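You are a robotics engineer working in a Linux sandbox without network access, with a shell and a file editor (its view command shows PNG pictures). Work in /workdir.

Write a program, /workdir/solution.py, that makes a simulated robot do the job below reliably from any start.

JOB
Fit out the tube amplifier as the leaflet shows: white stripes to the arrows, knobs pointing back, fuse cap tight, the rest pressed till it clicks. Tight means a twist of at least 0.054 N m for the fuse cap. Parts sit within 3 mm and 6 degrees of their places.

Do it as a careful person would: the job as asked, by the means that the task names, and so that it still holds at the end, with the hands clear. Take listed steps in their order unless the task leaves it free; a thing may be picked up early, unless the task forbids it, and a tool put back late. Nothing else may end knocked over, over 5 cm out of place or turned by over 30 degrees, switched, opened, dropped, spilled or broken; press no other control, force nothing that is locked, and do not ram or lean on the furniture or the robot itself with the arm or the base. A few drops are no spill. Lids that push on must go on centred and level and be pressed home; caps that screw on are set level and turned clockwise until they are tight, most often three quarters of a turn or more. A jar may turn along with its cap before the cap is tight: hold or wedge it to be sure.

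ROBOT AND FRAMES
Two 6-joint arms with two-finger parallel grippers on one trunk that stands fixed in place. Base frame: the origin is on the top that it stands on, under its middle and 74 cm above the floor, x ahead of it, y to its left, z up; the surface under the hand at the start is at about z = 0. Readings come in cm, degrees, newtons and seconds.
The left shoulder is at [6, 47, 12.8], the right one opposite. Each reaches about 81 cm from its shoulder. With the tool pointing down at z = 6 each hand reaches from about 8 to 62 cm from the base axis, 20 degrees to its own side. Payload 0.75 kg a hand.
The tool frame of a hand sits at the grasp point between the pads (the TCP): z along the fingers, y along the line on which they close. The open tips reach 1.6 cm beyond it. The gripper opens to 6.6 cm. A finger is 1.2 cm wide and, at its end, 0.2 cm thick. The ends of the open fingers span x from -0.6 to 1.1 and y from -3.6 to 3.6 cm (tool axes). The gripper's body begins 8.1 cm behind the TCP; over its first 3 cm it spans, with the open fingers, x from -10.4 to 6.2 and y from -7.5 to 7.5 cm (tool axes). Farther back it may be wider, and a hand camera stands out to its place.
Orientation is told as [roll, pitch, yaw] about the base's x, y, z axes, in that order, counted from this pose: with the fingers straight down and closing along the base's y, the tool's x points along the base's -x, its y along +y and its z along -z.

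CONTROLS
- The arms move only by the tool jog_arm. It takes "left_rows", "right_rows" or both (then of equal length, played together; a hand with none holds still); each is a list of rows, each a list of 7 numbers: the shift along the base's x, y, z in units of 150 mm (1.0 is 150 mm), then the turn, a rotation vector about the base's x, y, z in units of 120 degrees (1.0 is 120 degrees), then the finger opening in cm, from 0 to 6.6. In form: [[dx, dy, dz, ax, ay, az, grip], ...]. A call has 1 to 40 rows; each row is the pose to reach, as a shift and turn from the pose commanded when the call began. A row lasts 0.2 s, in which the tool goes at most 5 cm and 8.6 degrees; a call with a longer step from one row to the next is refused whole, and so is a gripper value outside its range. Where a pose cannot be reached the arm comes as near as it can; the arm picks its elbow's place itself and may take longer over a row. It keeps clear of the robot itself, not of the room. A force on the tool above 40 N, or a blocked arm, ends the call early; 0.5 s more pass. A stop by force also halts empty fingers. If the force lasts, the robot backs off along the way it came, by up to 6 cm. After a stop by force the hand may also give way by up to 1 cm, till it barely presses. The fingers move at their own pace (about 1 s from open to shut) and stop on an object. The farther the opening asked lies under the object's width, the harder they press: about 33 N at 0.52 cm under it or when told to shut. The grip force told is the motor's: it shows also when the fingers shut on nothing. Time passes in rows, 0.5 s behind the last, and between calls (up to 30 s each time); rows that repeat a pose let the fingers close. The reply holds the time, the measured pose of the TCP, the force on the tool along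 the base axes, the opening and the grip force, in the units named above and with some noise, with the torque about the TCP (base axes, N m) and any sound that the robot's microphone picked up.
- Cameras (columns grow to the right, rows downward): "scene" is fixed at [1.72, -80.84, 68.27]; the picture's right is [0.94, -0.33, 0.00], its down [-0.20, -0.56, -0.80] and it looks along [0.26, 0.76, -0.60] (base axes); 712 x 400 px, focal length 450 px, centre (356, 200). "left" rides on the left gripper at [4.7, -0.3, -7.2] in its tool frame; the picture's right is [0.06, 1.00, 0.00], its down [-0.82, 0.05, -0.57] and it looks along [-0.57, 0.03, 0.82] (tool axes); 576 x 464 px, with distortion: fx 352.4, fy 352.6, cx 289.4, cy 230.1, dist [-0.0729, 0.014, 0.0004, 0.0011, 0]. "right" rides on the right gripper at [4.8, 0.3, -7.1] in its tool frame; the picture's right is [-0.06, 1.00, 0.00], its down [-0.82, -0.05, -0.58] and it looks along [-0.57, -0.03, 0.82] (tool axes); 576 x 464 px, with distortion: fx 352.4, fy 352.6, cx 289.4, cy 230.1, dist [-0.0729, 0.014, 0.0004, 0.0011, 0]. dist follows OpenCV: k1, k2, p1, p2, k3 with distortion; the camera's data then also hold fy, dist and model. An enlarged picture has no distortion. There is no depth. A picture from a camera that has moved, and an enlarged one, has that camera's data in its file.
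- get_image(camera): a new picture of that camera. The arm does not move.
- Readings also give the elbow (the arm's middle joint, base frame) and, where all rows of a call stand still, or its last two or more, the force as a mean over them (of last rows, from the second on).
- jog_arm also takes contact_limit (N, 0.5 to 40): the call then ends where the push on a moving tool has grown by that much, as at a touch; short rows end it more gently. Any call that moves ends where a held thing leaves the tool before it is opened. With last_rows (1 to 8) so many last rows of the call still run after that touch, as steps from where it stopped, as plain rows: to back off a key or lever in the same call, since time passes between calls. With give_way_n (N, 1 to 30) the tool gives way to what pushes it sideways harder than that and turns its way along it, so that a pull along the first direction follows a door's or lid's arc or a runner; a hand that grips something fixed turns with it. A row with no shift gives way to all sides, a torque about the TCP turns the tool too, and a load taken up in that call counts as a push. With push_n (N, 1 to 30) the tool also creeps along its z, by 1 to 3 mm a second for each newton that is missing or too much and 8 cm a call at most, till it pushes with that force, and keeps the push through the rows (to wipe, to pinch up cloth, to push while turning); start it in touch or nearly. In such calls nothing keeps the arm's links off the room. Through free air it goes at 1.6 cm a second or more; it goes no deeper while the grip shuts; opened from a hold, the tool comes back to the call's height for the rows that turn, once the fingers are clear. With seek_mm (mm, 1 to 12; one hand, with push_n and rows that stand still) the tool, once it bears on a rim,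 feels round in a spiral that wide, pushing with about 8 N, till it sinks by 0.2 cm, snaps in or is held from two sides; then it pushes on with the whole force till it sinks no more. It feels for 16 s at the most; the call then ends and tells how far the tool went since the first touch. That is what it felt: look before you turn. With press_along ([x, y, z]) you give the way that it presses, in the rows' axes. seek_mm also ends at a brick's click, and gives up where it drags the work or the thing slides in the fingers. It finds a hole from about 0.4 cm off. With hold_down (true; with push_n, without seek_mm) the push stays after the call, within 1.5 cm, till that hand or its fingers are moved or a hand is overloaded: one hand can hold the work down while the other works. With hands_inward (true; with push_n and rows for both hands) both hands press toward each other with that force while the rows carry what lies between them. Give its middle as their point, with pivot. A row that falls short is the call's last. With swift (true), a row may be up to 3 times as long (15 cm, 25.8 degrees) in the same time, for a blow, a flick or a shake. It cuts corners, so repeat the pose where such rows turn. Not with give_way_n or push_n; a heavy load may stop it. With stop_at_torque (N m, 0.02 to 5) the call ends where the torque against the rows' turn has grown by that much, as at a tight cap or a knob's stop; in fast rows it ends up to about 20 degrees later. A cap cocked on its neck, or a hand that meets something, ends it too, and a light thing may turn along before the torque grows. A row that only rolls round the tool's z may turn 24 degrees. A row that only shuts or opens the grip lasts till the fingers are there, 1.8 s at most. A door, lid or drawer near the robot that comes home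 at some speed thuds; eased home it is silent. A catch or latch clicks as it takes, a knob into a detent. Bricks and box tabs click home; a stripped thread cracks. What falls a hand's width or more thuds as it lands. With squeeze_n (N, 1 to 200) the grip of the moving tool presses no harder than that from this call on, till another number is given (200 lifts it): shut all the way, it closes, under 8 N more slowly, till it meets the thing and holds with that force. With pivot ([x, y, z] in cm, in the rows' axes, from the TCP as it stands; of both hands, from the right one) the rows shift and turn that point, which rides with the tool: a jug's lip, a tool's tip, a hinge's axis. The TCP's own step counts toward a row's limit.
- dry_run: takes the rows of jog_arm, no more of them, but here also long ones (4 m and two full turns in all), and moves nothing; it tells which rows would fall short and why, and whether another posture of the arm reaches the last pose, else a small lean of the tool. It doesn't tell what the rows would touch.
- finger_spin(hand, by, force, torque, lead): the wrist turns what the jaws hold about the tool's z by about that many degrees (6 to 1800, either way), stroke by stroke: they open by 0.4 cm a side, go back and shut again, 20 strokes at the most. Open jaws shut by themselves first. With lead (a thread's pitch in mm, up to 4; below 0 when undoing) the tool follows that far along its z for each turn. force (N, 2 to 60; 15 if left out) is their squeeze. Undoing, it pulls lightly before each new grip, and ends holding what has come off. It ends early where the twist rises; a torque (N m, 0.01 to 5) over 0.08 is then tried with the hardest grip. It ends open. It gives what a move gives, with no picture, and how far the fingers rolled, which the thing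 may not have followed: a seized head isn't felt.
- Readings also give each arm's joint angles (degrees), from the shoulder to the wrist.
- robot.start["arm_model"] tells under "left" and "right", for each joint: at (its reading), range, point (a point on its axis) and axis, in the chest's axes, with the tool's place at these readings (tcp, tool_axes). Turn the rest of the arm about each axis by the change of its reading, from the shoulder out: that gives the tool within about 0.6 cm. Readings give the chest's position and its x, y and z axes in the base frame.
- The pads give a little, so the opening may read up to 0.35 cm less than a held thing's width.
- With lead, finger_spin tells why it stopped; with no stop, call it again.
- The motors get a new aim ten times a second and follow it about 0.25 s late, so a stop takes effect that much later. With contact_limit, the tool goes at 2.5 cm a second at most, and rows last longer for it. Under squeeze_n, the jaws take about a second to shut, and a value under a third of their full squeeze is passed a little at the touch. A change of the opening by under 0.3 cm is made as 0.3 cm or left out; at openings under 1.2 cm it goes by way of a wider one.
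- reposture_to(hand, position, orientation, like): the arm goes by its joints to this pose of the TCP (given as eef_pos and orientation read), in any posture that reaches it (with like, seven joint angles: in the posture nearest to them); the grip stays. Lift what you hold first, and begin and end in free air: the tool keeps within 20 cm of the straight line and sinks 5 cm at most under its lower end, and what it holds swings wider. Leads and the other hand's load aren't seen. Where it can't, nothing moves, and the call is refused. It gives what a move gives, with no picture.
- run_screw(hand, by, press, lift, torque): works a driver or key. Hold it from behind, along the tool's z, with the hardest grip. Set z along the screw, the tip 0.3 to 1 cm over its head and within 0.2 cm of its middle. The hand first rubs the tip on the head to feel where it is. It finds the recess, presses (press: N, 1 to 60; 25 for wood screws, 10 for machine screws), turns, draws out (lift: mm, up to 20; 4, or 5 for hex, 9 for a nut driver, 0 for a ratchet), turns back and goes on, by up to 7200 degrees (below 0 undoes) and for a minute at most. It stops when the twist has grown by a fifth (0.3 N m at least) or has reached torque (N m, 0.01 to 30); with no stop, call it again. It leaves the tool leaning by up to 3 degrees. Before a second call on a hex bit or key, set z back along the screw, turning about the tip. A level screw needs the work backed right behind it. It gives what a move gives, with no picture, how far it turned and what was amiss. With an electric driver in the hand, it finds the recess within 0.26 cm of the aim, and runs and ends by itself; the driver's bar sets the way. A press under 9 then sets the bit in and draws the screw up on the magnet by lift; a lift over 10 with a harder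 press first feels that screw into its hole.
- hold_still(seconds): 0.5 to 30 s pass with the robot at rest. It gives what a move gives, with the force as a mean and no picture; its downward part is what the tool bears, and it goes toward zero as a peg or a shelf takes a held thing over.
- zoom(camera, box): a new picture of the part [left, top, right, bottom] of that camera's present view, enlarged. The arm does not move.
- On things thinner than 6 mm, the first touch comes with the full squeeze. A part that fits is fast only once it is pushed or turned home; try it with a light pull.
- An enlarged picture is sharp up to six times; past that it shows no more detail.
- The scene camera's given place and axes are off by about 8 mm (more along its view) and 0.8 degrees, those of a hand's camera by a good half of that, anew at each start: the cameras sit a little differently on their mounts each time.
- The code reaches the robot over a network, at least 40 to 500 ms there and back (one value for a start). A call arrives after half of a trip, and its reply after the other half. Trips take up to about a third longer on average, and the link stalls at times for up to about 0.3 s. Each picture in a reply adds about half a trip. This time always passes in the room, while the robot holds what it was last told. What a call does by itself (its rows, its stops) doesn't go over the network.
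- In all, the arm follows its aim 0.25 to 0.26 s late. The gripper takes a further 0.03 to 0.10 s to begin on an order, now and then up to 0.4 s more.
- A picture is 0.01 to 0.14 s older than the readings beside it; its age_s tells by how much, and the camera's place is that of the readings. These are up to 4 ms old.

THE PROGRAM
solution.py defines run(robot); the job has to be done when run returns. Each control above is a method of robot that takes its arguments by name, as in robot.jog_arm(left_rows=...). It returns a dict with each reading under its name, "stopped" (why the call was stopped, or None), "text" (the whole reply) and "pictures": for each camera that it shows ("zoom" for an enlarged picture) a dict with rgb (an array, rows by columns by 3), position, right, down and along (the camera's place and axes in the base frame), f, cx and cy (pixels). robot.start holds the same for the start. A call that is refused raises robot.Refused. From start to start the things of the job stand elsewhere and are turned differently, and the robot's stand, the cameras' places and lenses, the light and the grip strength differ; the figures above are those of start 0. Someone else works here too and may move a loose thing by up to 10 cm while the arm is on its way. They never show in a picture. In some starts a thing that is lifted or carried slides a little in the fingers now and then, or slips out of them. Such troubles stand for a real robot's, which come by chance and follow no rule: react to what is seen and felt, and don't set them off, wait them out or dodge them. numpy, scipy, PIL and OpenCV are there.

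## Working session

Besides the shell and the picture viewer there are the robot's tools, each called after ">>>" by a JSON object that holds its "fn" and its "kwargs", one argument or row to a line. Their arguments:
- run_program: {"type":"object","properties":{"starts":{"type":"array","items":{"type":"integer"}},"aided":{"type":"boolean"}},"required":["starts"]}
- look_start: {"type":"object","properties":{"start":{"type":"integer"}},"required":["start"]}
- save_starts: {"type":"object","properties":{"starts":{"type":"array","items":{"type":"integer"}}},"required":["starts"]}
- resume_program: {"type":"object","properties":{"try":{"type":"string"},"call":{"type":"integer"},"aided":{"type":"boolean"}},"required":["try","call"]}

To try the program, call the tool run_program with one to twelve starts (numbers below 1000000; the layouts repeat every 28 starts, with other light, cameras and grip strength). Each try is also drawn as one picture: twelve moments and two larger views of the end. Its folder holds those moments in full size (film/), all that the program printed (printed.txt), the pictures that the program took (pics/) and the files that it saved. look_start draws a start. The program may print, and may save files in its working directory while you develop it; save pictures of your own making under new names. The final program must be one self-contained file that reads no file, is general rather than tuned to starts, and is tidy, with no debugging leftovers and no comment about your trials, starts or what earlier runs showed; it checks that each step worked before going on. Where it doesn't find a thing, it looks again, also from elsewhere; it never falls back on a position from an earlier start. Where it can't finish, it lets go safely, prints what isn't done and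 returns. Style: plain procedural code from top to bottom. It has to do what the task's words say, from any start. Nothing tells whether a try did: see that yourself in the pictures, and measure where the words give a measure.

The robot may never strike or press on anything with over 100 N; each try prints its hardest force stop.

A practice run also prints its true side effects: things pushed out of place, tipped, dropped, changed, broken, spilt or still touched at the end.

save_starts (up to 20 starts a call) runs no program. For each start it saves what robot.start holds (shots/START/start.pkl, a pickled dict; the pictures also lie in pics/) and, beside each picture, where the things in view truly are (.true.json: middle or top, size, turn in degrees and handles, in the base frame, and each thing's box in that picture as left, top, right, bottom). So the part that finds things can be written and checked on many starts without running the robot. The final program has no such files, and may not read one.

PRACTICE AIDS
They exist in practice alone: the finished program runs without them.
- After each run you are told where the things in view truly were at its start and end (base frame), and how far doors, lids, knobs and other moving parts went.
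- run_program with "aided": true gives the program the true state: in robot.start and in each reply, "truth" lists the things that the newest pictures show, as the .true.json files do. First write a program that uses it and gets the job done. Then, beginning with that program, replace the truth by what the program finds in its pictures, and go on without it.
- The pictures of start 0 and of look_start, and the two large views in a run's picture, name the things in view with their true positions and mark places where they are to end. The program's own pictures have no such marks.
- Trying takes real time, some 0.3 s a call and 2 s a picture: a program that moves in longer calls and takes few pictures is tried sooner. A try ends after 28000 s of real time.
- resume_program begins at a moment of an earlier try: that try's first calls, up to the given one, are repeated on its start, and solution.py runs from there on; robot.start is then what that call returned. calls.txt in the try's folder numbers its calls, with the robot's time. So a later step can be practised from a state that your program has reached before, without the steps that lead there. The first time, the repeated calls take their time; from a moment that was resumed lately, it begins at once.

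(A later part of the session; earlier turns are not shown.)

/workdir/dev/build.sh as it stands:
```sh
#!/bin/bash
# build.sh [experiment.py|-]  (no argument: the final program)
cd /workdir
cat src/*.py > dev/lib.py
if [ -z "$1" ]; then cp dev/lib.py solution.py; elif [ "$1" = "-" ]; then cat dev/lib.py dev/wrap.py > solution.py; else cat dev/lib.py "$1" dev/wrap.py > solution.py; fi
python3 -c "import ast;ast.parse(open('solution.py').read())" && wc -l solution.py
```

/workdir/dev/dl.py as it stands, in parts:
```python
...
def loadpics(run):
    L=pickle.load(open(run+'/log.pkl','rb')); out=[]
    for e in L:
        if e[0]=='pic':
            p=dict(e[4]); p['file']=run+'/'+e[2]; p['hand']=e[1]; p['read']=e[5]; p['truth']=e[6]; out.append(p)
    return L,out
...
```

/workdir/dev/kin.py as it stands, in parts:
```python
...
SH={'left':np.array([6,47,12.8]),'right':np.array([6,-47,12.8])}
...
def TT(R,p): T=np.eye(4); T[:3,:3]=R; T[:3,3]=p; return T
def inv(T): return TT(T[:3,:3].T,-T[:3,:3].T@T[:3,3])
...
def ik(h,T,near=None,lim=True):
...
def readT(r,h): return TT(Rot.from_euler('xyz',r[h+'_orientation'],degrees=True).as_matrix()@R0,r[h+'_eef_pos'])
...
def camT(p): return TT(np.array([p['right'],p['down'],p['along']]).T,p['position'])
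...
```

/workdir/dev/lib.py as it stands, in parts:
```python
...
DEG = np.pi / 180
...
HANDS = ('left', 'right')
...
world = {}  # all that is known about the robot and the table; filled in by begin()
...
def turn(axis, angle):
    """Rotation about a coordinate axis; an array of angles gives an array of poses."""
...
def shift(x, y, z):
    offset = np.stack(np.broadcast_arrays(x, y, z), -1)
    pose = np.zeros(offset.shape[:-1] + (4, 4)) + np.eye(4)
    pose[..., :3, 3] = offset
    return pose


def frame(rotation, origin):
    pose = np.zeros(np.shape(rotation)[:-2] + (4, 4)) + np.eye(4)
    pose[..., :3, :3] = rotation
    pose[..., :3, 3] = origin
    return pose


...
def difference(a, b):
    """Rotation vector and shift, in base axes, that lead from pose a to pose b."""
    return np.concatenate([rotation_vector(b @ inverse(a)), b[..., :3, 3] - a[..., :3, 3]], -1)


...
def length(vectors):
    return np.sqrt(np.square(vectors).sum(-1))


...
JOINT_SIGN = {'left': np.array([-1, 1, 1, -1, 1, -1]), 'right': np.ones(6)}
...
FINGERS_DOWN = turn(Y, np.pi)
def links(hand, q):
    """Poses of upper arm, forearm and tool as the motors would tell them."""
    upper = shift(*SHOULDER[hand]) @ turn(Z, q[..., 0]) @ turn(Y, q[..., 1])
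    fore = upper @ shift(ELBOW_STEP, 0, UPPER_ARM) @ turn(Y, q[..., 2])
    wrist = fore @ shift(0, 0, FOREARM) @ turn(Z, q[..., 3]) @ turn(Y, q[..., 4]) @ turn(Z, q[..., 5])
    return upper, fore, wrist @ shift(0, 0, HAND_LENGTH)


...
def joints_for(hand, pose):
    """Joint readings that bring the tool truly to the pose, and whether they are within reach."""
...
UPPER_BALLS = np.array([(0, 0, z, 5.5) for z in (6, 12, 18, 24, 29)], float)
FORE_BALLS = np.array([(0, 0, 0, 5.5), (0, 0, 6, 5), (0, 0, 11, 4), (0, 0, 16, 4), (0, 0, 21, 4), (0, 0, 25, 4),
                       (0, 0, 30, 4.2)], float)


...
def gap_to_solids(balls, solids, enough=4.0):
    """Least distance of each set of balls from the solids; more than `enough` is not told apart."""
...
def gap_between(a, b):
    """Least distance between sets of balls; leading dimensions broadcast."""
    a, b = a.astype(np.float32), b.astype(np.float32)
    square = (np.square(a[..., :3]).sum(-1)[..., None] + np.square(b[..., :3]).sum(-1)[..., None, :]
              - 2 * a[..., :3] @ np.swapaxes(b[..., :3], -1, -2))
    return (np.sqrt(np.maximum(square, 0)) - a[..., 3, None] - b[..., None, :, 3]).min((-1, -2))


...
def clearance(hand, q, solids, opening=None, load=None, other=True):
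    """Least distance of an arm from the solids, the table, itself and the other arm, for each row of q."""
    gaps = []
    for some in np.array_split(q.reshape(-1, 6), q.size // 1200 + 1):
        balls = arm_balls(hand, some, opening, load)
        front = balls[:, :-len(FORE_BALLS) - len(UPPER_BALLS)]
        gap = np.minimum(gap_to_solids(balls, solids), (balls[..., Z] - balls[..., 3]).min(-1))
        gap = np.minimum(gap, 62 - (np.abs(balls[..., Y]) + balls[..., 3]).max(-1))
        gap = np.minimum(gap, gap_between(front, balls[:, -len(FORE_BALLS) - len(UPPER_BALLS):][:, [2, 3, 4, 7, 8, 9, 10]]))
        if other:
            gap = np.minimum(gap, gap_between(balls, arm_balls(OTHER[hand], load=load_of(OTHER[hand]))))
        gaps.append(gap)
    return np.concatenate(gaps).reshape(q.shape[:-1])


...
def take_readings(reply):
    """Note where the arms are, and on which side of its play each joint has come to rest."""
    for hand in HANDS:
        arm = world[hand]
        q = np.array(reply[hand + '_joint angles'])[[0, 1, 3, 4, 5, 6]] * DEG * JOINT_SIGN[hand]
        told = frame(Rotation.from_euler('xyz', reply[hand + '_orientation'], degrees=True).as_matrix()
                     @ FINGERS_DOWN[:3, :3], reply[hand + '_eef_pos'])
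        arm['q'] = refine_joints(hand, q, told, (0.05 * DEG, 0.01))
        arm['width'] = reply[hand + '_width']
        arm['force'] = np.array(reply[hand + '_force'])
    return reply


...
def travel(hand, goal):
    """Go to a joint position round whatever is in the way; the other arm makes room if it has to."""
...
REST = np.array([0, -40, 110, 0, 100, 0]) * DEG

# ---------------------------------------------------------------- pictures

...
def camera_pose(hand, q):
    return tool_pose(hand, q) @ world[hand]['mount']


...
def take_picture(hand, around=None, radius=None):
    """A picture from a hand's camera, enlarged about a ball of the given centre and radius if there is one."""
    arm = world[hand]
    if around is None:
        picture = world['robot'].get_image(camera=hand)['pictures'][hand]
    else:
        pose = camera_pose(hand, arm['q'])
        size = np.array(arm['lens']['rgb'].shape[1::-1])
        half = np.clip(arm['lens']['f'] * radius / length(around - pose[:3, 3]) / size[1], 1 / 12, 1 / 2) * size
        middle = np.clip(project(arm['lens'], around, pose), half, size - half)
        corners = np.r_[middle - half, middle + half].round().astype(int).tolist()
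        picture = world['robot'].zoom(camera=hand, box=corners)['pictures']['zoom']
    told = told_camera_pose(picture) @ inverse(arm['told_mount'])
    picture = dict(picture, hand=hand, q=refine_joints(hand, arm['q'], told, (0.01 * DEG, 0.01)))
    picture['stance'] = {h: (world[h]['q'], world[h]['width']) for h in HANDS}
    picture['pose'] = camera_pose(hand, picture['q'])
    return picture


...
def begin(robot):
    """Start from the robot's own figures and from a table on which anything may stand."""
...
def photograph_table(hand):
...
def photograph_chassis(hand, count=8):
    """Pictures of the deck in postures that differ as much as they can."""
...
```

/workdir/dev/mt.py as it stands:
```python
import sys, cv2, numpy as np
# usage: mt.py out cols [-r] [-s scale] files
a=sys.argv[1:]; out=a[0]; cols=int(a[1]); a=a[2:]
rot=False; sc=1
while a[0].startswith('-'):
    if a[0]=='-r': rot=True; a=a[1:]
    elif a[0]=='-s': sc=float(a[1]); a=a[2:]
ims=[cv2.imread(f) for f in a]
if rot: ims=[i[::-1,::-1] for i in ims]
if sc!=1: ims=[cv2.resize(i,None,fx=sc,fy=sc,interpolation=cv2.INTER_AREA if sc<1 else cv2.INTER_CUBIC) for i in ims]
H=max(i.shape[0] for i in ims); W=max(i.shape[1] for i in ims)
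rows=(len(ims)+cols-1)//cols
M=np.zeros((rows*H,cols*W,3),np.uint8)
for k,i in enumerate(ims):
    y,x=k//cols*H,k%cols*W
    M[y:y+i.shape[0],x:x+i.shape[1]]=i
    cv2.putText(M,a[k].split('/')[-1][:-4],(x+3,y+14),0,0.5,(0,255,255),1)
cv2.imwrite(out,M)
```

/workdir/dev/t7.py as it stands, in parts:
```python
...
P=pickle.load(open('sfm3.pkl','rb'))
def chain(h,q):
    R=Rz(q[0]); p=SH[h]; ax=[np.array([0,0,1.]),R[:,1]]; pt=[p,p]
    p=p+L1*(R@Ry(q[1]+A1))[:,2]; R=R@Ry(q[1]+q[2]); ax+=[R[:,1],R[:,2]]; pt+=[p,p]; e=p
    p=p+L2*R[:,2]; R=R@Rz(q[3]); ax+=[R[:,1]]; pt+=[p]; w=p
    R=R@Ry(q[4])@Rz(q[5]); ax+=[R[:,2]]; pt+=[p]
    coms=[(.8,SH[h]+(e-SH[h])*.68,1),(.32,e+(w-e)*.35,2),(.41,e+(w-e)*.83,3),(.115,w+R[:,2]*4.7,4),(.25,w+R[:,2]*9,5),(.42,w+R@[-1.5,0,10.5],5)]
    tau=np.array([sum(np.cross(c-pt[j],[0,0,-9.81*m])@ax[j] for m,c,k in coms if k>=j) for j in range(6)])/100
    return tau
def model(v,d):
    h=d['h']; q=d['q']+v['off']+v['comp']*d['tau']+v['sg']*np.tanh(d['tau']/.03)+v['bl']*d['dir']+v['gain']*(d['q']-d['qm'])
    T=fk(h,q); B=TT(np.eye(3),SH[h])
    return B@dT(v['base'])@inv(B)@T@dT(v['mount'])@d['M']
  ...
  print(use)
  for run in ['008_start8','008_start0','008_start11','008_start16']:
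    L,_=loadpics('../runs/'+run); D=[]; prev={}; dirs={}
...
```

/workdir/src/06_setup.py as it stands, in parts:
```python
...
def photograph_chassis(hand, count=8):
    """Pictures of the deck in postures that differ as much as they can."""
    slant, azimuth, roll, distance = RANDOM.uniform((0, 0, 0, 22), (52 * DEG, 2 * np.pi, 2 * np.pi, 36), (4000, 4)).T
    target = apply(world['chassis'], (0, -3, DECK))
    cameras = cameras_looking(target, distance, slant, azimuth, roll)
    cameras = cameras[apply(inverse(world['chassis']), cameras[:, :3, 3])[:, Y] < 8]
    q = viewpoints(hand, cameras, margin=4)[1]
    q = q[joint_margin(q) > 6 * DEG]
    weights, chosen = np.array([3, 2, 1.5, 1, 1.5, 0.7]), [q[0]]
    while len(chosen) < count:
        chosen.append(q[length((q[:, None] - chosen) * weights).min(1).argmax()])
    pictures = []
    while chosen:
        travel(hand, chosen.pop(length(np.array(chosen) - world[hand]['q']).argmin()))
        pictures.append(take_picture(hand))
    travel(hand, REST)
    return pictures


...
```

```bash
cd /workdir && python3 - <<'E'
p='src/02_space.py'; s=open(p).read()
s=s.replace("""        front = balls[:, :-len(FORE_BALLS) - len(UPPER_BALLS)]
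        gap = np.minimum(gap_to_solids(balls, solids), (balls[..., Z] - balls[..., 3]).min(-1))
        gap = np.minimum(gap, 62 - (np.abs(balls[..., Y]) + balls[..., 3]).max(-1))
        gap = np.minimum(gap, gap_between(front, balls[:, -len(FORE_BALLS) - len(UPPER_BALLS):][:, [2, 3, 4, 7, 8, 9, 10]]))
""","""        front, _, behind = np.split(balls, [-len(ARM_BALLS), 2 - len(ARM_BALLS)], axis=1)
        gap = np.minimum(gap_to_solids(balls[:, :-len(UPPER_BALLS)], solids), (balls[..., Z] - balls[..., 3]).min(-1))
        gap = np.minimum(gap, SIDE_LIMIT - (np.abs(front[..., Y]) + front[..., 3]).max(-1))
        gap = np.minimum(gap, gap_between(front, behind))
""").replace("[-len(ARM_BALLS), 2 - len(ARM_BALLS)]","[-ARM_BALL_COUNT, 2 - ARM_BALL_COUNT]")
s=s.replace("""FORE_BALLS = np.array([(0, 0, 0, 5.5), (0, 0, 6, 5), (0, 0, 11, 4), (0, 0, 16, 4), (0, 0, 21, 4), (0, 0, 25, 4),
                       (0, 0, 30, 4.2)], float)
""","""FORE_BALLS = np.array([(0, 0, z, radius) for z, radius in ((30, 4.2), (26, 4), (22, 3.7), (17, 3.7), (12, 4), (6, 5), (0, 5.5))])
ARM_BALL_COUNT = len(FORE_BALLS) + len(UPPER_BALLS)
SIDE_LIMIT = 62  # the grippers stay over the table
""")
open(p,'w').write(s)
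E
cat > dev/fake.py <<'E'
"""offline robots: Ideal (kinematics only) and Replay (recorded replies)"""
import pickle, cv2, glob, numpy as np, sys, time
sys.path.insert(0,'/workdir/dev')
import lib
from lib import *
np.set_printoptions(precision=2,suppress=True,linewidth=190)
def load(run):
    LOG,W,N=pickle.load(open(run+'/log.pkl','rb')); return LOG,W,N
def rgbs(run):
    return sorted(f for f in glob.glob(run+'/pics/*.png') if not f.split('/')[-1].startswith('000_'))
def picfiles(run,LOG):
    F=sorted(rgbs(run),key=lambda f:int(f.split('/')[-1].split('_')[0])); I=[i for i,e in enumerate(LOG) if e[0] in('get_image','zoom') and isinstance(e[2],dict)]
    return dict(zip(I,F))
class Refused(Exception): pass
class Replay:
    Refused=Refused
    def __init__(s,run):
        s.LOG,s.W,s.N=load(run); s.i=0; s.F=picfiles(run,s.LOG); s.start=s.LOG[0][2]
        for c,p in s.start['pictures'].items():
            f=glob.glob(f'{run}/pics/000_{c}.png'); p['rgb']=cv2.imread(f[0])[:,:,::-1].copy() if f else np.zeros((464,576,3),np.uint8)
    def reply(s,i):
        r=s.LOG[i][2]
        if i in s.F: r=dict(r,pictures={c:dict(p,rgb=cv2.imread(s.F[i])[:,:,::-1].copy()) for c,p in r['pictures'].items()})
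        return r
    def __getattr__(s,name):
        def call(**kw):
            s.i+=1
            if s.i>=len(s.LOG) or s.LOG[s.i][0]!=name: raise SystemExit(f'replay diverges at {s.i}: {name}')
            if isinstance(s.LOG[s.i][2],str): raise Refused(s.LOG[s.i][2])
            return s.reply(s.i)
        return call
    def restore(s):
        """calibrated world as at the end of the run"""
        begin(s)
        for k,v in s.W.items():
            if k in HANDS: world[k].update({a:b for a,b in v.items() if a!='lens'})
            else: world[k]=v
    def picture(s,i):
        j=i
        while s.LOG[j][0] in('get_image','zoom','dry_run') or isinstance(s.LOG[j][2],str): j-=1
        take_readings(s.LOG[j][2]); s.i=i-1; e=s.LOG[i]
        p=take_picture(e[1]['camera']) if e[0]=='get_image' else take_picture(e[1]['camera'],np.zeros(3),1)
        p['index']=i; return p
class Ideal:
    Refused=Refused
    def __init__(s,n=0):
        s.start=pickle.load(open(f'/workdir/shots/{n}/start.pkl','rb')); s.state=dict(s.start); s.calls=0; s.rows=0
    def jog_arm(s,**kw):
        s.calls+=1
        for h in HANDS:
            rows=kw.get(h+'_rows')
            if not rows: continue
            R=np.array([[0]*7]+rows); s.rows+=len(rows); assert len(rows)<=40
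            rot=Rotation.from_rotvec(R[:,3:6]*120*DEG)
            assert length(np.diff(R[:,:3],axis=0)).max()*15<=5 and (rot[1:]*rot[:-1].inv()).magnitude().max()<8.6*DEG,'step too long'
            T=links(h,world[h]['q'])[2]; T=frame(rot[-1].as_matrix()@T[:3,:3],T[:3,3]+R[-1,:3]*15)
            q=joints_for(h,T)[0]; q7=np.insert(q*JOINT_SIGN[h]/DEG,2,0)
            s.state.update({h+'_joint angles':q7,h+'_eef_pos':T[:3,3],h+'_orientation':Rotation.from_matrix((T@FINGERS_DOWN)[:3,:3]).as_euler('xyz',degrees=True),h+'_width':R[-1,6]})
        return dict(s.state,stopped=None)
    def get_image(s,camera):
        C=camera_pose(camera,world[camera]['q'])
        return {'pictures':{camera:dict(s.start['pictures'][camera],position=C[:3,3],right=C[:3,0],down=C[:3,1],along=C[:3,2])}}
E
dev/build.sh dev/e4.py; cat > dev/t10.py <<'E'
from fake import *
for n in range(0,40,3):
    t=time.process_time(); r=Ideal(n); begin(r)
    for h in HANDS: travel(h,REST)
    ov=photograph_table('left')+photograph_table('right')
    if n==0:
        for p in ov: print(p['pose'][:3,3],p['pose'][:3,2],p['q']/DEG)
    world['chassis']=shift(26,-8,0)@turn(Z,-np.pi/2)
    P=photograph_chassis('left')+photograph_chassis('right')
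    if n==0:
        for p in P: print(p['pose'][:3,3],p['pose'][:3,2],p['q']/DEG)
    print(n,r.calls,r.rows,time.process_time()-t)
E
cd dev && python3 t10.py
```

```text
859 solution.py
[23.88 42.02 36.83] [-0.11  0.08 -0.99] [   8.92  -48.1   120.95  -20.36   88.65 -131.04]
[46.21 35.76 37.09] [-0.04  0.13 -0.99] [  -2.56    2.34   80.34  -25.27   86.47 -109.3 ]
[46.03  9.78 36.89] [-0.02  0.14 -0.99] [ -35.43   26.11   46.15  -18.5    88.1  -134.6 ]
[25.58 20.07 36.96] [ 0.06  0.12 -0.99] [-36.57 -10.92  95.43 -26.8   90.26 -98.79]
[26.03  1.71 36.95] [ 0.06  0.13 -0.99] [ -56.08   16.68   60.88  -22.76   87.74 -119.76]
[ 5.69  6.3  37.01] [ 0.12  0.07 -0.99] [ -76.55    2.28   80.49  -26.21   89.62 -103.99]
[ 6.1  26.16 36.77] [ 0.08  0.12 -0.99] [ -65.07  -41.22  118.03  -22.88   88.89 -119.71]
[ 23.89 -42.01  36.84] [-0.1  -0.09 -0.99] [-11.51 -46.78 120.53  22.52  90.15 124.07]
[ 46.21 -35.76  37.09] [-0.04 -0.13 -0.99] [  2.62   2.33  80.43  25.26  86.09 109.44]
[46.03 -9.78 36.89] [-0.02 -0.14 -0.99] [ 35.47  26.11  46.23  18.37  87.75 134.75]
[ 25.58 -20.07  36.96] [ 0.06 -0.12 -0.99] [ 36.63 -10.95  95.53  26.85  89.87  98.94]
[26.03 -1.71 36.95] [ 0.06 -0.13 -0.99] [ 56.13  16.66  60.97  22.71  87.36 119.91]
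[ 5.69 -6.3  37.01] [ 0.12 -0.07 -0.99] [ 76.6    2.26  80.6   26.23  89.24 104.13]
[  6.1  -26.16  36.77] [ 0.08 -0.12 -0.99] [ 65.22 -41.24 118.11  22.79  88.48 119.95]Traceback (most recent call last):
  File "/workdir/dev/t10.py", line 9, in <module>
    P=photograph_chassis('left')+photograph_chassis('right')
      ~~~~~~~~~~~~~~~~~~^^^^^^^^
  File "/workdir/dev/lib.py", line 764, in photograph_chassis
    weights, chosen = np.array([3, 2, 1.5, 1, 1.5, 0.7]), [q[0]]
                                                           ~^^^
IndexError: index 0 is out of bounds for axis 0 with size 0
```

```bash
cd /workdir && sed -i 's/viewpoints(hand, cameras, margin=4)/viewpoints(hand, cameras, margin=3)/' src/06_setup.py && dev/build.sh dev/e4.py && cd dev && python3 t10.py | tail -30
```

```text
859 solution.py
[18.28 12.81 27.36] [ 0.1  -0.78 -0.62] [-78.46  -0.44  95.74  15.12  64.64  23.54]
[ 7.13 12.95 28.81] [ 0.34 -0.55 -0.76] [-111.09   -7.42  127.53   84.55   64.23   48.4 ]
[19.88 18.07 29.51] [-0.04 -0.68 -0.74] [-77.52 -26.97 137.24  69.85  18.53  63.66]
[ 5.51 -8.71 28.85] [ 0.55  0.15 -0.82] [-99.49  22.09  73.62  46.16  67.15 158.03]
[33.85  3.74 29.94] [-0.48 -0.31 -0.82] [-55.78   9.98  84.96 -22.16  53.61 160.53]
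[21.84 11.97 33.16] [ 0.1  -0.47 -0.87] [-46.83  -7.14 110.9  -61.44  56.76 -66.61]
[22.37 -7.84 28.58] [ 0.05  0.12 -0.99] [ -68.2    25.38   63.74  -13.95   66.83 -142.22]
[-2.03 -0.2  25.7 ] [ 0.82 -0.13 -0.55] [-103.66    7.42   93.87   38.65   56.66 -144.54]
[ 27.21 -31.59  24.82] [-0.2   0.82 -0.53] [ 36.67 -22.76 121.45  19.91  66.32 -85.04]
[ 20.56 -25.36  34.93] [-0.06  0.45 -0.89] [  70.96  -41.43  129.23  -21.16   47.05 -119.97]
[  1.68 -16.82  26.89] [ 0.68  0.13 -0.72] [ 118.12  -24.28  138.13  -69.38   60.51 -130.08]
[11.16 -2.42 29.91] [ 0.37 -0.33 -0.87] [  93.06    2.37   94.96  -34.99   70.84 -160.36]
[ 23.76 -10.98  32.01] [ 0.05 -0.   -1.  ] [ 49.16  -2.75  98.51  32.08  70.58 101.65]
[ 24.46 -30.54  31.79] [-0.13  0.55 -0.82] [ 18.45 -43.29 142.43  63.04  55.14 123.39]
[ 10.41 -27.46  31.79] [ 0.37  0.43 -0.83] [ 66.36 -60.99 149.16  14.32  28.28 136.38]
[ 5.83 -5.13 30.55] [ 0.61 -0.2  -0.77] [ 92.5   -3.41  96.02 -21.28  69.97 147.93]
0 40 538 1.0290844620000001
3 40 551 1.011364248
6 40 550 1.039869001
9 40 530 1.014552051
12 41 532 0.9496679590000001
15 40 550 1.0210220460000006
18 41 546 1.0281560299999999
21 42 559 1.0044791239999995
24 43 591 0.9792531629999992
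27 41 562 0.9377594710000015
30 41 573 0.9714778769999999
33 42 569 0.8643499350000017
36 41 548 0.8230906429999987
39 43 580 0.7679604600000012
```

>>> {"fn": "run_program", "kwargs": {
  "starts": [0,3],
  "aided": true
}}

```text
start 0: the program ran to its end; ended at 94 s after 48 calls; force stops 0; side effects: none; picture: runs/012_start0/film.png
truly, at the start (base frame, cm): amplifier chassis middle [26.2, -7.9, 5.9], turned -90.0 degrees; filter capacitor middle [3.2, 14.8, 1.8], turned 171.0 degrees; brown-based rectifier tube middle [29.6, 37.3, 2.1], turned -75.0 degrees; black-based power tube middle [44.5, 12.7, 1.6], turned 1.0 degrees; black-based power tube middle [43.8, -3.6, 1.6], turned -173.0 degrees; small preamp tube middle [23.8, 42.3, 1.0], turned 7.0 degrees; small preamp tube middle [42.8, 29.4, 1.0], turned 47.0 degrees; tube shield middle [27.4, -33.0, 1.4], turned 84.0 degrees; tube shield middle [37.3, -44.6, 1.4], turned -74.0 degrees; fuse cap middle [18.7, -37.1, 1.4], turned 50.0 degrees; pilot lamp jewel middle [4.3, -12.3, 0.9], turned 55.0 degrees; pointer knob middle [41.9, -19.4, 1.0], turned 128.0 degrees; pointer knob middle [17.4, -30.4, 1.0], turned -108.0 degrees; drilled tube block middle [29.0, 24.5, 1.0], turned -90.0 degrees; amplifier leaflet middle [59.9, -2.6, 13.3], turned -89.0 degrees
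truly, at the end (base frame, cm): amplifier chassis middle [26.2, -7.9, 5.9], turned -90.0 degrees; brown-based rectifier tube middle [29.6, 37.3, 2.1], turned -75.0 degrees; black-based power tube middle [44.5, 12.7, 1.6], turned 1.0 degrees; black-based power tube middle [43.8, -3.6, 1.6], turned -173.0 degrees; small preamp tube middle [23.8, 42.3, 1.0], turned 7.0 degrees; small preamp tube middle [42.8, 29.4, 1.0], turned 47.0 degrees; tube shield middle [27.4, -33.0, 1.4], turned 84.0 degrees; tube shield middle [37.3, -44.6, 1.4], turned -74.0 degrees; fuse cap middle [18.7, -37.1, 1.4], turned 50.0 degrees; pilot lamp jewel middle [4.3, -12.3, 0.9], turned 55.0 degrees; pointer knob middle [41.9, -19.4, 1.0], turned 128.0 degrees; pointer knob middle [17.4, -30.4, 1.0], turned -108.0 degrees; drilled tube block middle [29.0, 24.5, 1.0], turned -90.0 degrees; amplifier leaflet middle [59.9, -2.6, 13.3], turned -89.0 degrees
Traceback (most recent call last):
  File "solution.py", line 856, in run
    try: _main(Proxy(robot))
         ~~~~~^^^^^^^^^^^^^^
  File "solution.py", line 799, in experiment
    pics=calibrate_on_chassis(ov)
  File "solution.py", line 785, in calibrate_on_chassis
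    pictures = photograph_chassis('left') + photograph_chassis('right') + overview
               ~~~~~~~~~~~~~~~~~~^^^^^^^^
  File "solution.py", line 769, in photograph_chassis
    travel(hand, chosen.pop(length(np.array(chosen) - world[hand]['q']).argmin()))
    ~~~~~~^^^^^^^^^^^^^^^^^^^^^^^^^^^^^^^^^^^^^^^^^^^^^^^^^^^^^^^^^^^^^^^^^^^^^^^^
  File "solution.py", line 383, in travel
    follow(hand, way)
    ~~~~~~^^^^^^^^^^^
  File "solution.py", line 347, in follow
    raise Setback(f'the {hand} arm fell short of its aim')
<run_path>.Setback: the left arm fell short of its aim

calls 49 cpu 3

start 3: the program ran to its end; ended at 27 s after 15 calls; force stops 0; side effects: none; picture: runs/012_start3/film.png
truly, at the start (base frame, cm): amplifier chassis middle [33.3, -12.3, 5.9], turned -179.0 degrees; glass fuse middle [26.5, 19.5, 2.0], turned -90.0 degrees; filter capacitor middle [55.4, 11.8, 1.8], turned -40.0 degrees; brown-based rectifier tube middle [43.7, 4.7, 2.1], turned 92.0 degrees; black-based power tube middle [23.4, 5.6, 1.6], turned 39.0 degrees; black-based power tube middle [47.5, 25.3, 1.6], turned 16.0 degrees; small preamp tube middle [24.7, 31.5, 1.0], turned 67.0 degrees; small preamp tube middle [32.3, 29.9, 1.0], turned 14.0 degrees; tube shield middle [29.4, -36.5, 1.4], turned 141.0 degrees; tube shield middle [34.9, -27.8, 1.4], turned 12.0 degrees; fuse cap middle [49.3, -45.1, 1.4], turned -161.0 degrees; pilot lamp jewel middle [36.8, -43.8, 0.9], turned -8.0 degrees; pointer knob middle [23.0, -27.3, 1.0], turned 12.0 degrees; pointer knob middle [44.7, -34.7, 1.0], turned -62.0 degrees; drilled tube block middle [34.0, 19.5, 1.0], turned -90.0 degrees; amplifier leaflet middle [65.9, -16.6, 13.3], turned -95.0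 degrees
truly, at the end (base frame, cm): amplifier chassis middle [33.3, -12.3, 5.9], turned -179.0 degrees; glass fuse middle [26.5, 19.5, 2.0], turned -90.0 degrees; filter capacitor middle [55.4, 11.8, 1.8], turned -40.0 degrees; brown-based rectifier tube middle [43.7, 4.7, 2.1], turned 92.0 degrees; black-based power tube middle [23.4, 5.6, 1.6], turned 39.0 degrees; black-based power tube middle [47.5, 25.3, 1.6], turned 16.0 degrees; small preamp tube middle [24.7, 31.5, 1.0], turned 67.0 degrees; small preamp tube middle [32.3, 29.9, 1.0], turned 14.0 degrees; tube shield middle [29.4, -36.5, 1.4], turned 141.0 degrees; tube shield middle [34.9, -27.8, 1.4], turned 12.0 degrees; fuse cap middle [49.3, -45.1, 1.4], turned -161.0 degrees; pilot lamp jewel middle [36.8, -43.8, 0.9], turned -8.0 degrees; pointer knob middle [23.0, -27.3, 1.0], turned 12.0 degrees; pointer knob middle [44.7, -34.7, 1.0], turned -62.0 degrees; drilled tube block middle [34.0, 19.5, 1.0], turned -90.0 degrees
  [15 jog_arm] stopped in row 8 (left hand): the arm was blocked (upper arm on something outside); the commanded pose is now the measured one the left upper arm leant on something, up to 65 N | hardest press of base, trunk or arm so far: 52 N | stops so far: 1 | stopped in row 8 (left hand): the arm was blocked (upper arm on something outside); the commanded pose is now the measured one
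Traceback (most recent call last):
  File "solution.py", line 856, in run
    try: _main(Proxy(robot))
         ~~~~~^^^^^^^^^^^^^^
  File "solution.py", line 798, in experiment
    ov=photograph_table('left')+photograph_table('right')
       ~~~~~~~~~~~~~~~~^^^^^^^^
  File "solution.py", line 750, in photograph_table
    look_down_on(hand, (x, side * y, 0), 37)
    ~~~~~~~~~~~~^^^^^^^^^^^^^^^^^^^^^^^^^^^^
  File "solution.py", line 743, in look_down_on
    travel(hand, q[np.argmin(8 * slant[index] + length(q - world[hand]['q']) + length(q - REST))])
    ~~~~~~^^^^^^^^^^^^^^^^^^^^^^^^^^^^^^^^^^^^^^^^^^^^^^^^^^^^^^^^^^^^^^^^^^^^^^^^^^^^^^^^^^^^^^^^
  File "solution.py", line 383, in travel
    follow(hand, way)
    ~~~~~~^^^^^^^^^^^
  File "solution.py", line 343, in follow
    raise Setback(f"the {hand} arm was stopped: {reply['stopped']}")
<run_path>.Setback: the left arm was stopped: stopped in row 8 (left hand): the arm was blocked (upper arm on something outside); the commanded pose is now the measured one

calls 16 cpu 0
```

```bash
cd /workdir/dev && cat > t11.py <<'E'
from fake import *
for run in ('012_start0','012_start3'):
    r=Replay('../runs/'+run); begin(r)
    for i,e in enumerate(r.LOG):
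        if e[0]=='jog_arm':
            h=[k for k in e[1] if 'rows' in k][0][:-5]; q0=world[h]['q'].copy(); take_readings(e[2])
            if i>len(r.LOG)-9:
                R=np.array(e[1][h+'_rows']); T=links(h,q0)[2]; T=frame(Rotation.from_rotvec(R[-1,3:6]*120*DEG).as_matrix()@T[:3,:3],T[:3,3]+R[-1,:3]*15)
                print(i,h,len(R),joints_for(h,T)[0]/DEG,world[h]['q']/DEG,e[2][h+'_elbow'],e[2]['time_s'])
    print([l for l in r.LOG[-1][2]['text'].split('\n') if not l.startswith(('left_','right_'))])
E
python3 t11.py; ls ../runs/012_start3/film; python3 mt.py ../view/a.png 2 $(ls ../runs/012_start3/film/* | tail -2) ../shots/3/pics/000_scene.png ../shots/31/pics/000_scene.png
```

```text
41 left 25 [-51.45   4.35  88.09 -37.74  63.49  30.85] [-52.49   5.9   82.95 -33.07  68.7   26.3 ] [11.52, 39.89, 42.0] 79.9
42 left 20 [-44.94  -4.11 107.75 -61.75  58.19 -65.51] [-45.56  -4.19 105.62 -57.37  59.39 -70.  ] [8.69, 44.29, 43.21] 84.6
44 left 8 [ -66.36   28.17   59.    -14.74   69.35 -140.58] [ -66.53   27.09   60.73  -13.8    68.59 -140.72] [13.61, 29.61, 36.81] 87.1
46 left 12 [-101.42    6.98   94.44   38.23   55.35 -142.52] [-100.87    7.89   93.65   37.18   55.14 -141.04] [4.1, 37.21, 41.71] 90.4
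48 left 15 [ -70.09   -9.79  114.91  -12.3    19.29 -154.02] [ -71.21  -10.02  114.06   -6.06   20.69 -160.75] [6.2, 46.38, 43.38] 94.3
['time_s: 94.3', "left joints allow a turn about the tool's z of: [330.0, -10.0]", 'chest position: [-0.0, -0.0, 12.79]', 'chest axes: [[1.0, 0.0, 0.0], [0.0, 1.0, 0.0], [0.0, 0.0, 1.0]]']
9 left 9 [-36.09 -10.86  95.63 -26.8   90.05 -98.13] [-35.78 -10.82  95.16 -27.28  90.4  -98.98] [6.2, 46.9, 43.4] 20.2
11 left 7 [ -55.85   16.69   60.68  -23.01   87.61 -120.02] [ -55.51   16.08   62.62  -23.     86.8  -118.4 ] [13.9, 35.41, 39.99] 22.3
13 left 8 [ -76.27    1.77   81.4   -26.44   89.29 -103.65] [ -76.53    3.41   78.53  -26.47   90.21 -105.5 ] [7.79, 39.5, 42.39] 24.6
15 left 8 [ -65.25  -41.1   118.06  -23.07   88.58 -120.14] [ -68.39  -30.22  109.06  -25.44   90.48 -116.13] [2.31, 56.2, 41.7] 26.7
['time_s: 26.7', "left joints allow a turn about the tool's z of: [290.0, -50.0]", 'the left upper arm leant on something, up to 65 N', 'chest position: [-0.0, 0.01, 12.8]', 'chest axes: [[1.0, 0.0, -0.0001], [0.0, 1.0, 0.0001], [0.0001, -0.0001, 1.0]]', 'hardest press of base, trunk or arm so far: 52 N', 'stops so far: 1', 'stopped in row 8 (left hand): the arm was blocked (upper arm on something outside); the commanded pose is now the measured one']
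00_0s.png
01_0s.png
02_7s.png
03_7s.png
04_13s.png
05_13s.png
06_18s.png
07_18s.png
08_25s.png
09_25s.png
10_27s.png
11_27s.png
```

View /workdir/view/a.png

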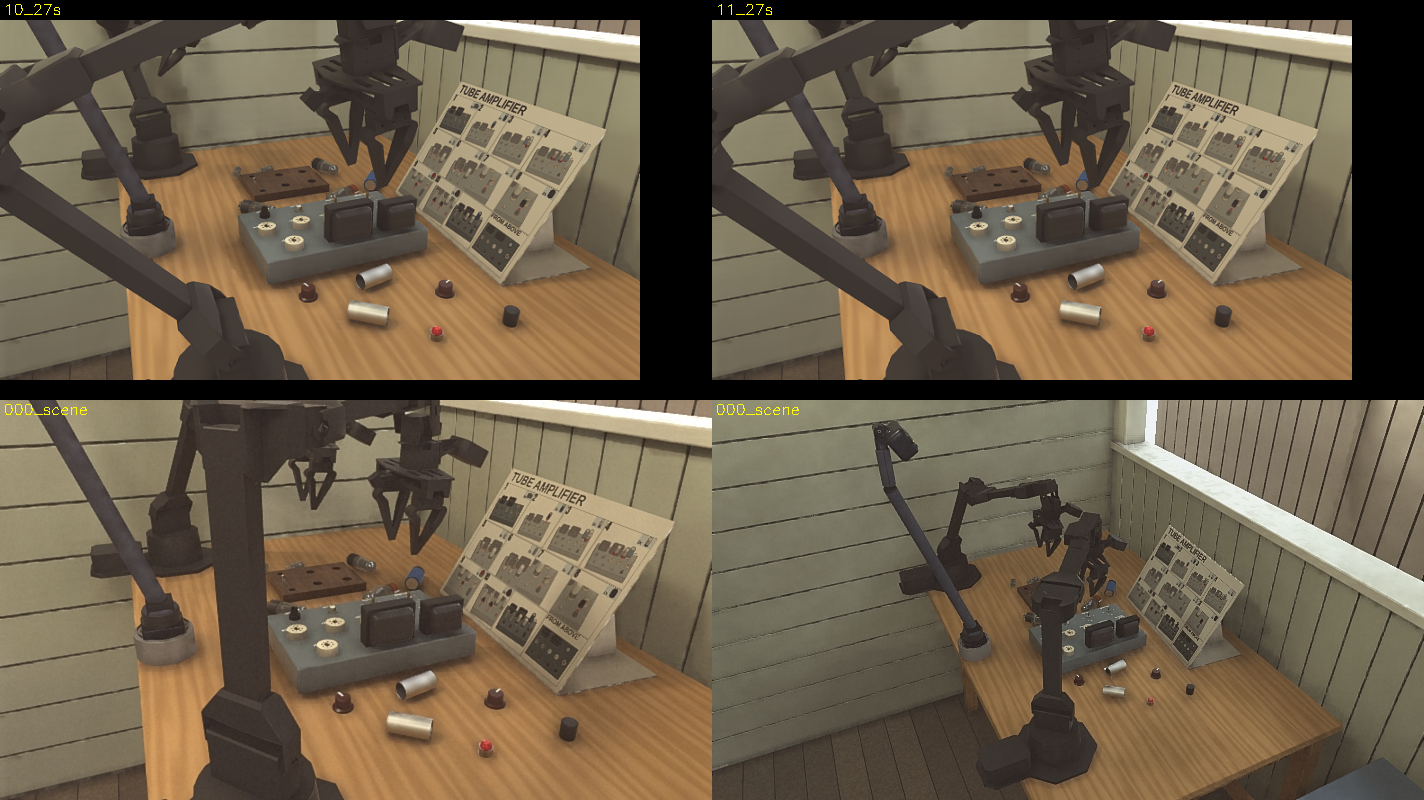

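```bash
cd /workdir/dev && cat > t11.py <<'E'
from fake import *
r=Replay('../runs/012_start0'); begin(r)
cmd={h:links(h,world[h]['q'])[2] for h in HANDS}
for i,e in enumerate(r.LOG):
    if e[0]=='jog_arm':
        h=[k for k in e[1] if 'rows' in k][0][:-5]; q0=world[h]['q'].copy(); t0=t if i>1 else 0; take_readings(e[2]); t=e[2]['time_s']
        R=np.array(e[1][h+'_rows']); T=cmd[h]; cmd[h]=frame(Rotation.from_rotvec(R[-1,3:6]*120*DEG).as_matrix()@T[:3,:3],T[:3,3]+R[-1,:3]*15)
        d=difference(links(h,world[h]['q'])[2],cmd[h])
        s=''
        if i+1<len(r.LOG) and r.LOG[i+1][0]=='get_image':
            q=world[h]['q'].copy(); p=r.picture(i+1); s=(p['q']-q)/DEG
        if h=='left': print(i,len(R),'%.1f'%(t-t0),'lag',(joints_for(h,cmd[h])[0]-world[h]['q'])/DEG,d[3:],'moved',((world[h]['q']-q0)/DEG).round(),'later',s)
E
python3 t11.py
```

```text
1 15 3.6 lag [-1.44 -0.34  1.71  1.36 -1.46 -1.02] [ 0.12  0.05 -0.76] moved [ 53. -55.  49.  -2.  -5.  52.] later 
3 23 5.3 lag [ 1.46 -0.28  1.87 -1.84 -1.28  1.64] [ 0.18 -0.15 -0.7 ] moved [   6.   -7.   11.  -18.  -12. -133.] later [ 0.82  0.17 -0.09 -0.36  0.3   0.75]
5 9 2.8 lag [ 0.33  0.04  0.2  -1.84 -0.8   1.84] [ 0.23 -0.34  0.17] moved [-11.  48. -37.  -4.  -6.  16.] later [ 0.24  0.14 -0.17 -0.13  0.17  0.23]
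7 10 2.9 lag [ 0.33 -0.29  0.38 -1.56 -1.18  0.83] [ 0.08 -0.3   0.34] moved [-32.  25. -36.   5.   4. -19.] later [ 0.22  0.1  -0.13 -0.17  0.13  0.22]
9 8 2.5 lag [ 0.72 -0.22  0.84 -1.34 -0.27  1.83] [-0.08  0.04 -0.11] moved [ -1. -36.  48.  -8.   2.  35.] later [ 0.19  0.1  -0.08 -0.14  0.14  0.24]
11 7 2.3 lag [ 0.38 -0.26  0.74 -1.39 -1.31  1.11] [ 0.04 -0.26  0.08] moved [-19.  27. -34.   4.  -2. -20.] later [ 0.14  0.03 -0.1  -0.06  0.17  0.18]
13 8 2.6 lag [ 0.16 -0.95  1.44 -1.3  -0.82  1.65] [-0.37  0.24  0.09] moved [-20. -13.  19.  -4.   2.  15.] later [ 0.12  0.02 -0.06 -0.    0.2   0.18]
15 8 2.5 lag [ 2.38 -0.17  1.78 -1.82 -0.57  2.43] [ 0.2  -0.01 -0.71] moved [  9. -45.  37.   4.  -1. -16.] later [ 0.44  0.03 -0.05 -0.13  0.28  0.43]
17 13 3.5 lag [-1.73  0.31  0.6   1.49 -1.33 -1.43] [ 0.45  0.01 -0.35] moved [ 69.   3.  -8.  21.  13. 122.] later 
33 22 6.6 lag [-0.89  0.36  0.23  2.29 -1.5  -1.82] [ 0.01 -0.61 -0.02] moved [-81.  47. -21.  22. -33.  34.] later [-0.12 -0.42  0.69  0.19 -0.5  -0.27]
35 11 3.1 lag [ 0.35 -0.37  1.82  7.82 -3.44 -7.75] [0.15 0.   0.02] moved [ 10. -30.  44.  14. -50.  44.] later [ 0.24 -0.38  0.53 -0.11 -0.43  0.28]
37 18 4.5 lag [ 0.26 -0.44  0.57  0.81 -2.4  -0.52] [-0.05 -0.51  0.29] moved [-34.  40. -48.  22.  47.  65.] later [ 0.01 -0.31  0.34  0.07 -0.1  -0.03]
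39 14 3.7 lag [ 0.29 -2.88  3.09 -1.05 -4.01  0.93] [-0.13  0.23  1.3 ] moved [ 44.  -3. -20. -64.   5.   8.] later [ 0.26 -0.41  0.67 -0.3  -0.3   0.35]
41 25 5.9 lag [-0.24 -1.08  0.33  0.87 -0.8  -0.68] [-0.01  0.17  0.6 ] moved [   7.   -9.   20.  -26.   -2. -127.] later 
42 20 4.7 lag [ 0.61 -0.05  0.33 -1.88  0.38  1.96] [0.08 0.04 0.28] moved [  7. -10.  23. -24.  -9. -96.] later [ 0.24  0.05 -0.14  0.02  0.39  0.11]
44 8 2.5 lag [ 0.41 -0.01 -0.04 -1.63 -1.13  1.22] [ 0.1  -0.39  0.32] moved [-21.  31. -45.  44.   9. -71.] later [ 0.16  0.01 -0.06 -0.16  0.15  0.26]
46 12 3.3 lag [ 0.47 -1.06  0.08 -1.32 -1.01  1.34] [-0.03 -0.01  0.72] moved [-34. -19.  33.  51. -13.  -0.] later [-0.04 -0.07 -0.08 -0.08  0.26  0.11]
48 15 3.9 lag [ 0.99 -0.49  1.09 -6.29 -2.58  6.42] [ 0.23 -0.01  0.37] moved [ 30. -18.  20. -43. -34. -20.] later 
```

```bash
cd /workdir/dev && cat > t9.py <<'E'
from dl import *
from scipy.optimize import least_squares
src=open('t7.py').read(); exec(src[src.index('def chain'):src.index('def model')])
for run in ['008_start8','008_start0','008_start11','008_start16']:
    L,_=loadpics('../runs/'+run); D={h:[] for h in SH}; prev={}; p0=L[0][1]; dirs={h:np.zeros(6) for h in SH}
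    for n,e in enumerate(L):
        if e[0]=='jog':
            h=e[1]; qs=[ik(h,T,lim=False) for T in e[2]]
            qs=([prev[h]] if h in prev else [])+qs; prev[h]=qs[-1]
            d=qs[-1]-qs[0]; dirs[h]=np.clip(dirs[h]+np.degrees(d),-1,1)
            if n+1<len(L) and L[n+1][0]=='pic':
                Mn=inv(readT(p0,h))@camT(p0['pictures'][h]); T=camT(L[n+1][4])@inv(Mn); T[:3,:3]=Rot.from_matrix(T[:3,:3]).as_matrix()
                qm=ik(h,T,lim=False); D[h].append((e[2][-1],qm,dirs[h],chain(h,qm),qm-ik(h,readT(e[4],h),lim=False)))
    for h in SH:
        Ts,qm,d,tau,late=map(np.array,zip(*D[h]))
        def lag(x): return np.degrees([ik(h,TT(T[:3,:3]@Rot.from_rotvec(x[:3]).as_matrix(),T[:3,3]+x[3:6]),lim=False) for T in Ts]-qm)
        f=lambda x:np.r_[(lag(x)-x[6:12]*d-x[12:18]*tau).ravel(),x[12:18]*.05]
        x=least_squares(f,np.zeros(18),loss='soft_l1',f_scale=.3).x
        print(run,h,len(Ts),'rot',np.degrees(x[:3]),'read',p0[h+'_orientation'],'pos',x[3:6],'\n    band',x[6:12],'grav',x[12:],'res',f(x)[:-6].reshape(-1,6).std(0),'late',np.degrees(late).std(0))
E
python3 t9.py
```

```text
Traceback (most recent call last):
  File "/workdir/dev/t9.py", line 18, in <module>
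    x=least_squares(f,np.zeros(18),loss='soft_l1',f_scale=.3).x
      ~~~~~~~~~~~~~^^^^^^^^^^^^^^^^^^^^^^^^^^^^^^^^^^^^^^^^^^
  File "/workdir/dev/t9.py", line 17, in <lambda>
    f=lambda x:np.r_[(lag(x)-x[6:12]*d-x[12:18]*tau).ravel(),x[12:18]*.05]
                      ~~~^^^
  File "/workdir/dev/t9.py", line 16, in lag
    def lag(x): return np.degrees([ik(h,TT(T[:3,:3]@Rot.from_rotvec(x[:3]).as_matrix(),T[:3,3]+x[3:6]),lim=False) for T in Ts]-qm)
                                  ~~~~~~~~~~~~~~~~~~~~~~~~~~~~~~~~~~~~~~~~~~~~~~~~~~~~~~~~~~~~~~~~~~~~~~~~~~~~~~~~~~~~~~~~~~~~^~~
ValueError: setting an array element with a sequence. The requested array has an inhomogeneous shape after 1 dimensions. The detected shape was (22,) + inhomogeneous part.
```

```bash
cd /workdir/dev && sed -i 's/        Ts,qm,d,tau,late=map(np.array,zip(\*D\[h\]))/        Ts,qm,d,tau,late=map(np.array,zip(*[a for a in D[h] if a[1][2]>.7]))/' t9.py && python3 t9.py 2>&1 | tail -16
```

```text
008_start8 left 19 rot [ 1.089 -0.839  0.11 ] read [0.8, 0.7, -0.2] pos [-0.113  0.249  0.705] 
    band [0.269 0.663 0.337 0.167 0.072 0.403] grav [ 0.    -0.223 -0.005 -1.012 -0.381  1.216] res [0.118 0.247 0.275 0.154 0.242 0.185] late [0.133 0.243 0.409 0.116 0.213 0.211]
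008_start8 right 19 rot [-1.147 -0.379 -0.054] read [-1.0, 0.6, 0.4] pos [-0.269 -0.063  0.832] 
    band [0.323 0.715 0.644 0.223 0.245 0.363] grav [-0.    -0.153 -0.138  0.982 -0.149 -0.209] res [0.222 0.287 0.408 0.196 0.273 0.215] late [0.204 0.259 0.466 0.164 0.203 0.239]
008_start0 left 20 rot [ 0.796 -0.916  0.002] read [0.9, 0.7, -0.3] pos [-0.085  0.244  0.881] 
    band [0.228 0.632 0.359 0.101 0.127 0.296] grav [ 0.    -0.162 -0.156 -0.877  0.333  0.453] res [0.151 0.136 0.326 0.137 0.198 0.17 ] late [0.156 0.192 0.357 0.228 0.256 0.275]
008_start0 right 21 rot [-0.922 -0.889 -0.098] read [-0.8, 0.8, 0.5] pos [ 0.018 -0.128  0.98 ] 
    band [0.183 0.442 0.422 0.013 0.104 0.269] grav [-0.    -0.135 -0.206 -1.896  0.476  2.203] res [0.153 0.253 0.228 0.216 0.226 0.212] late [0.199 0.185 0.283 0.152 0.153 0.218]
008_start11 left 20 rot [ 1.22  -0.751 -0.186] read [1.0, 0.6, -0.3] pos [0.059 0.111 0.787] 
    band [0.181 0.63  0.442 0.006 0.124 0.348] grav [ 0.    -0.159 -0.124 -0.299 -0.819  0.706] res [0.127 0.198 0.356 0.177 0.211 0.179] late [0.075 0.129 0.255 0.13  0.152 0.151]
008_start11 right 22 rot [-1.277 -0.729  0.046] read [-0.9, 0.7, 0.3] pos [-0.034  0.157  0.813] 
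    band [0.342 0.482 0.338 0.169 0.016 0.422] grav [ 0.    -0.143 -0.157 -0.049 -1.639  0.505] res [0.151 0.198 0.292 0.156 0.201 0.16 ] late [0.196 0.341 0.545 0.141 0.314 0.228]
008_start16 left 20 rot [ 0.966 -0.858 -0.061] read [0.9, 0.8, -0.3] pos [0.074 0.108 0.924] 
    band [0.28  0.702 0.53  0.033 0.196 0.35 ] grav [-0.    -0.165 -0.165 -1.024  0.322  1.129] res [0.196 0.353 0.386 0.13  0.212 0.176] late [0.058 0.118 0.224 0.074 0.171 0.159]
008_start16 right 18 rot [-0.814 -0.51  -0.02 ] read [-0.9, 0.7, 0.4] pos [-0.239 -0.149  0.849] 
    band [0.244 0.636 0.456 0.291 0.062 0.336] grav [ 0.    -0.181 -0.135  1.776  0.63   0.441] res [0.201 0.343 0.474 0.208 0.329 0.199] late [0.181 0.289 0.476 0.105 0.221 0.203]
```

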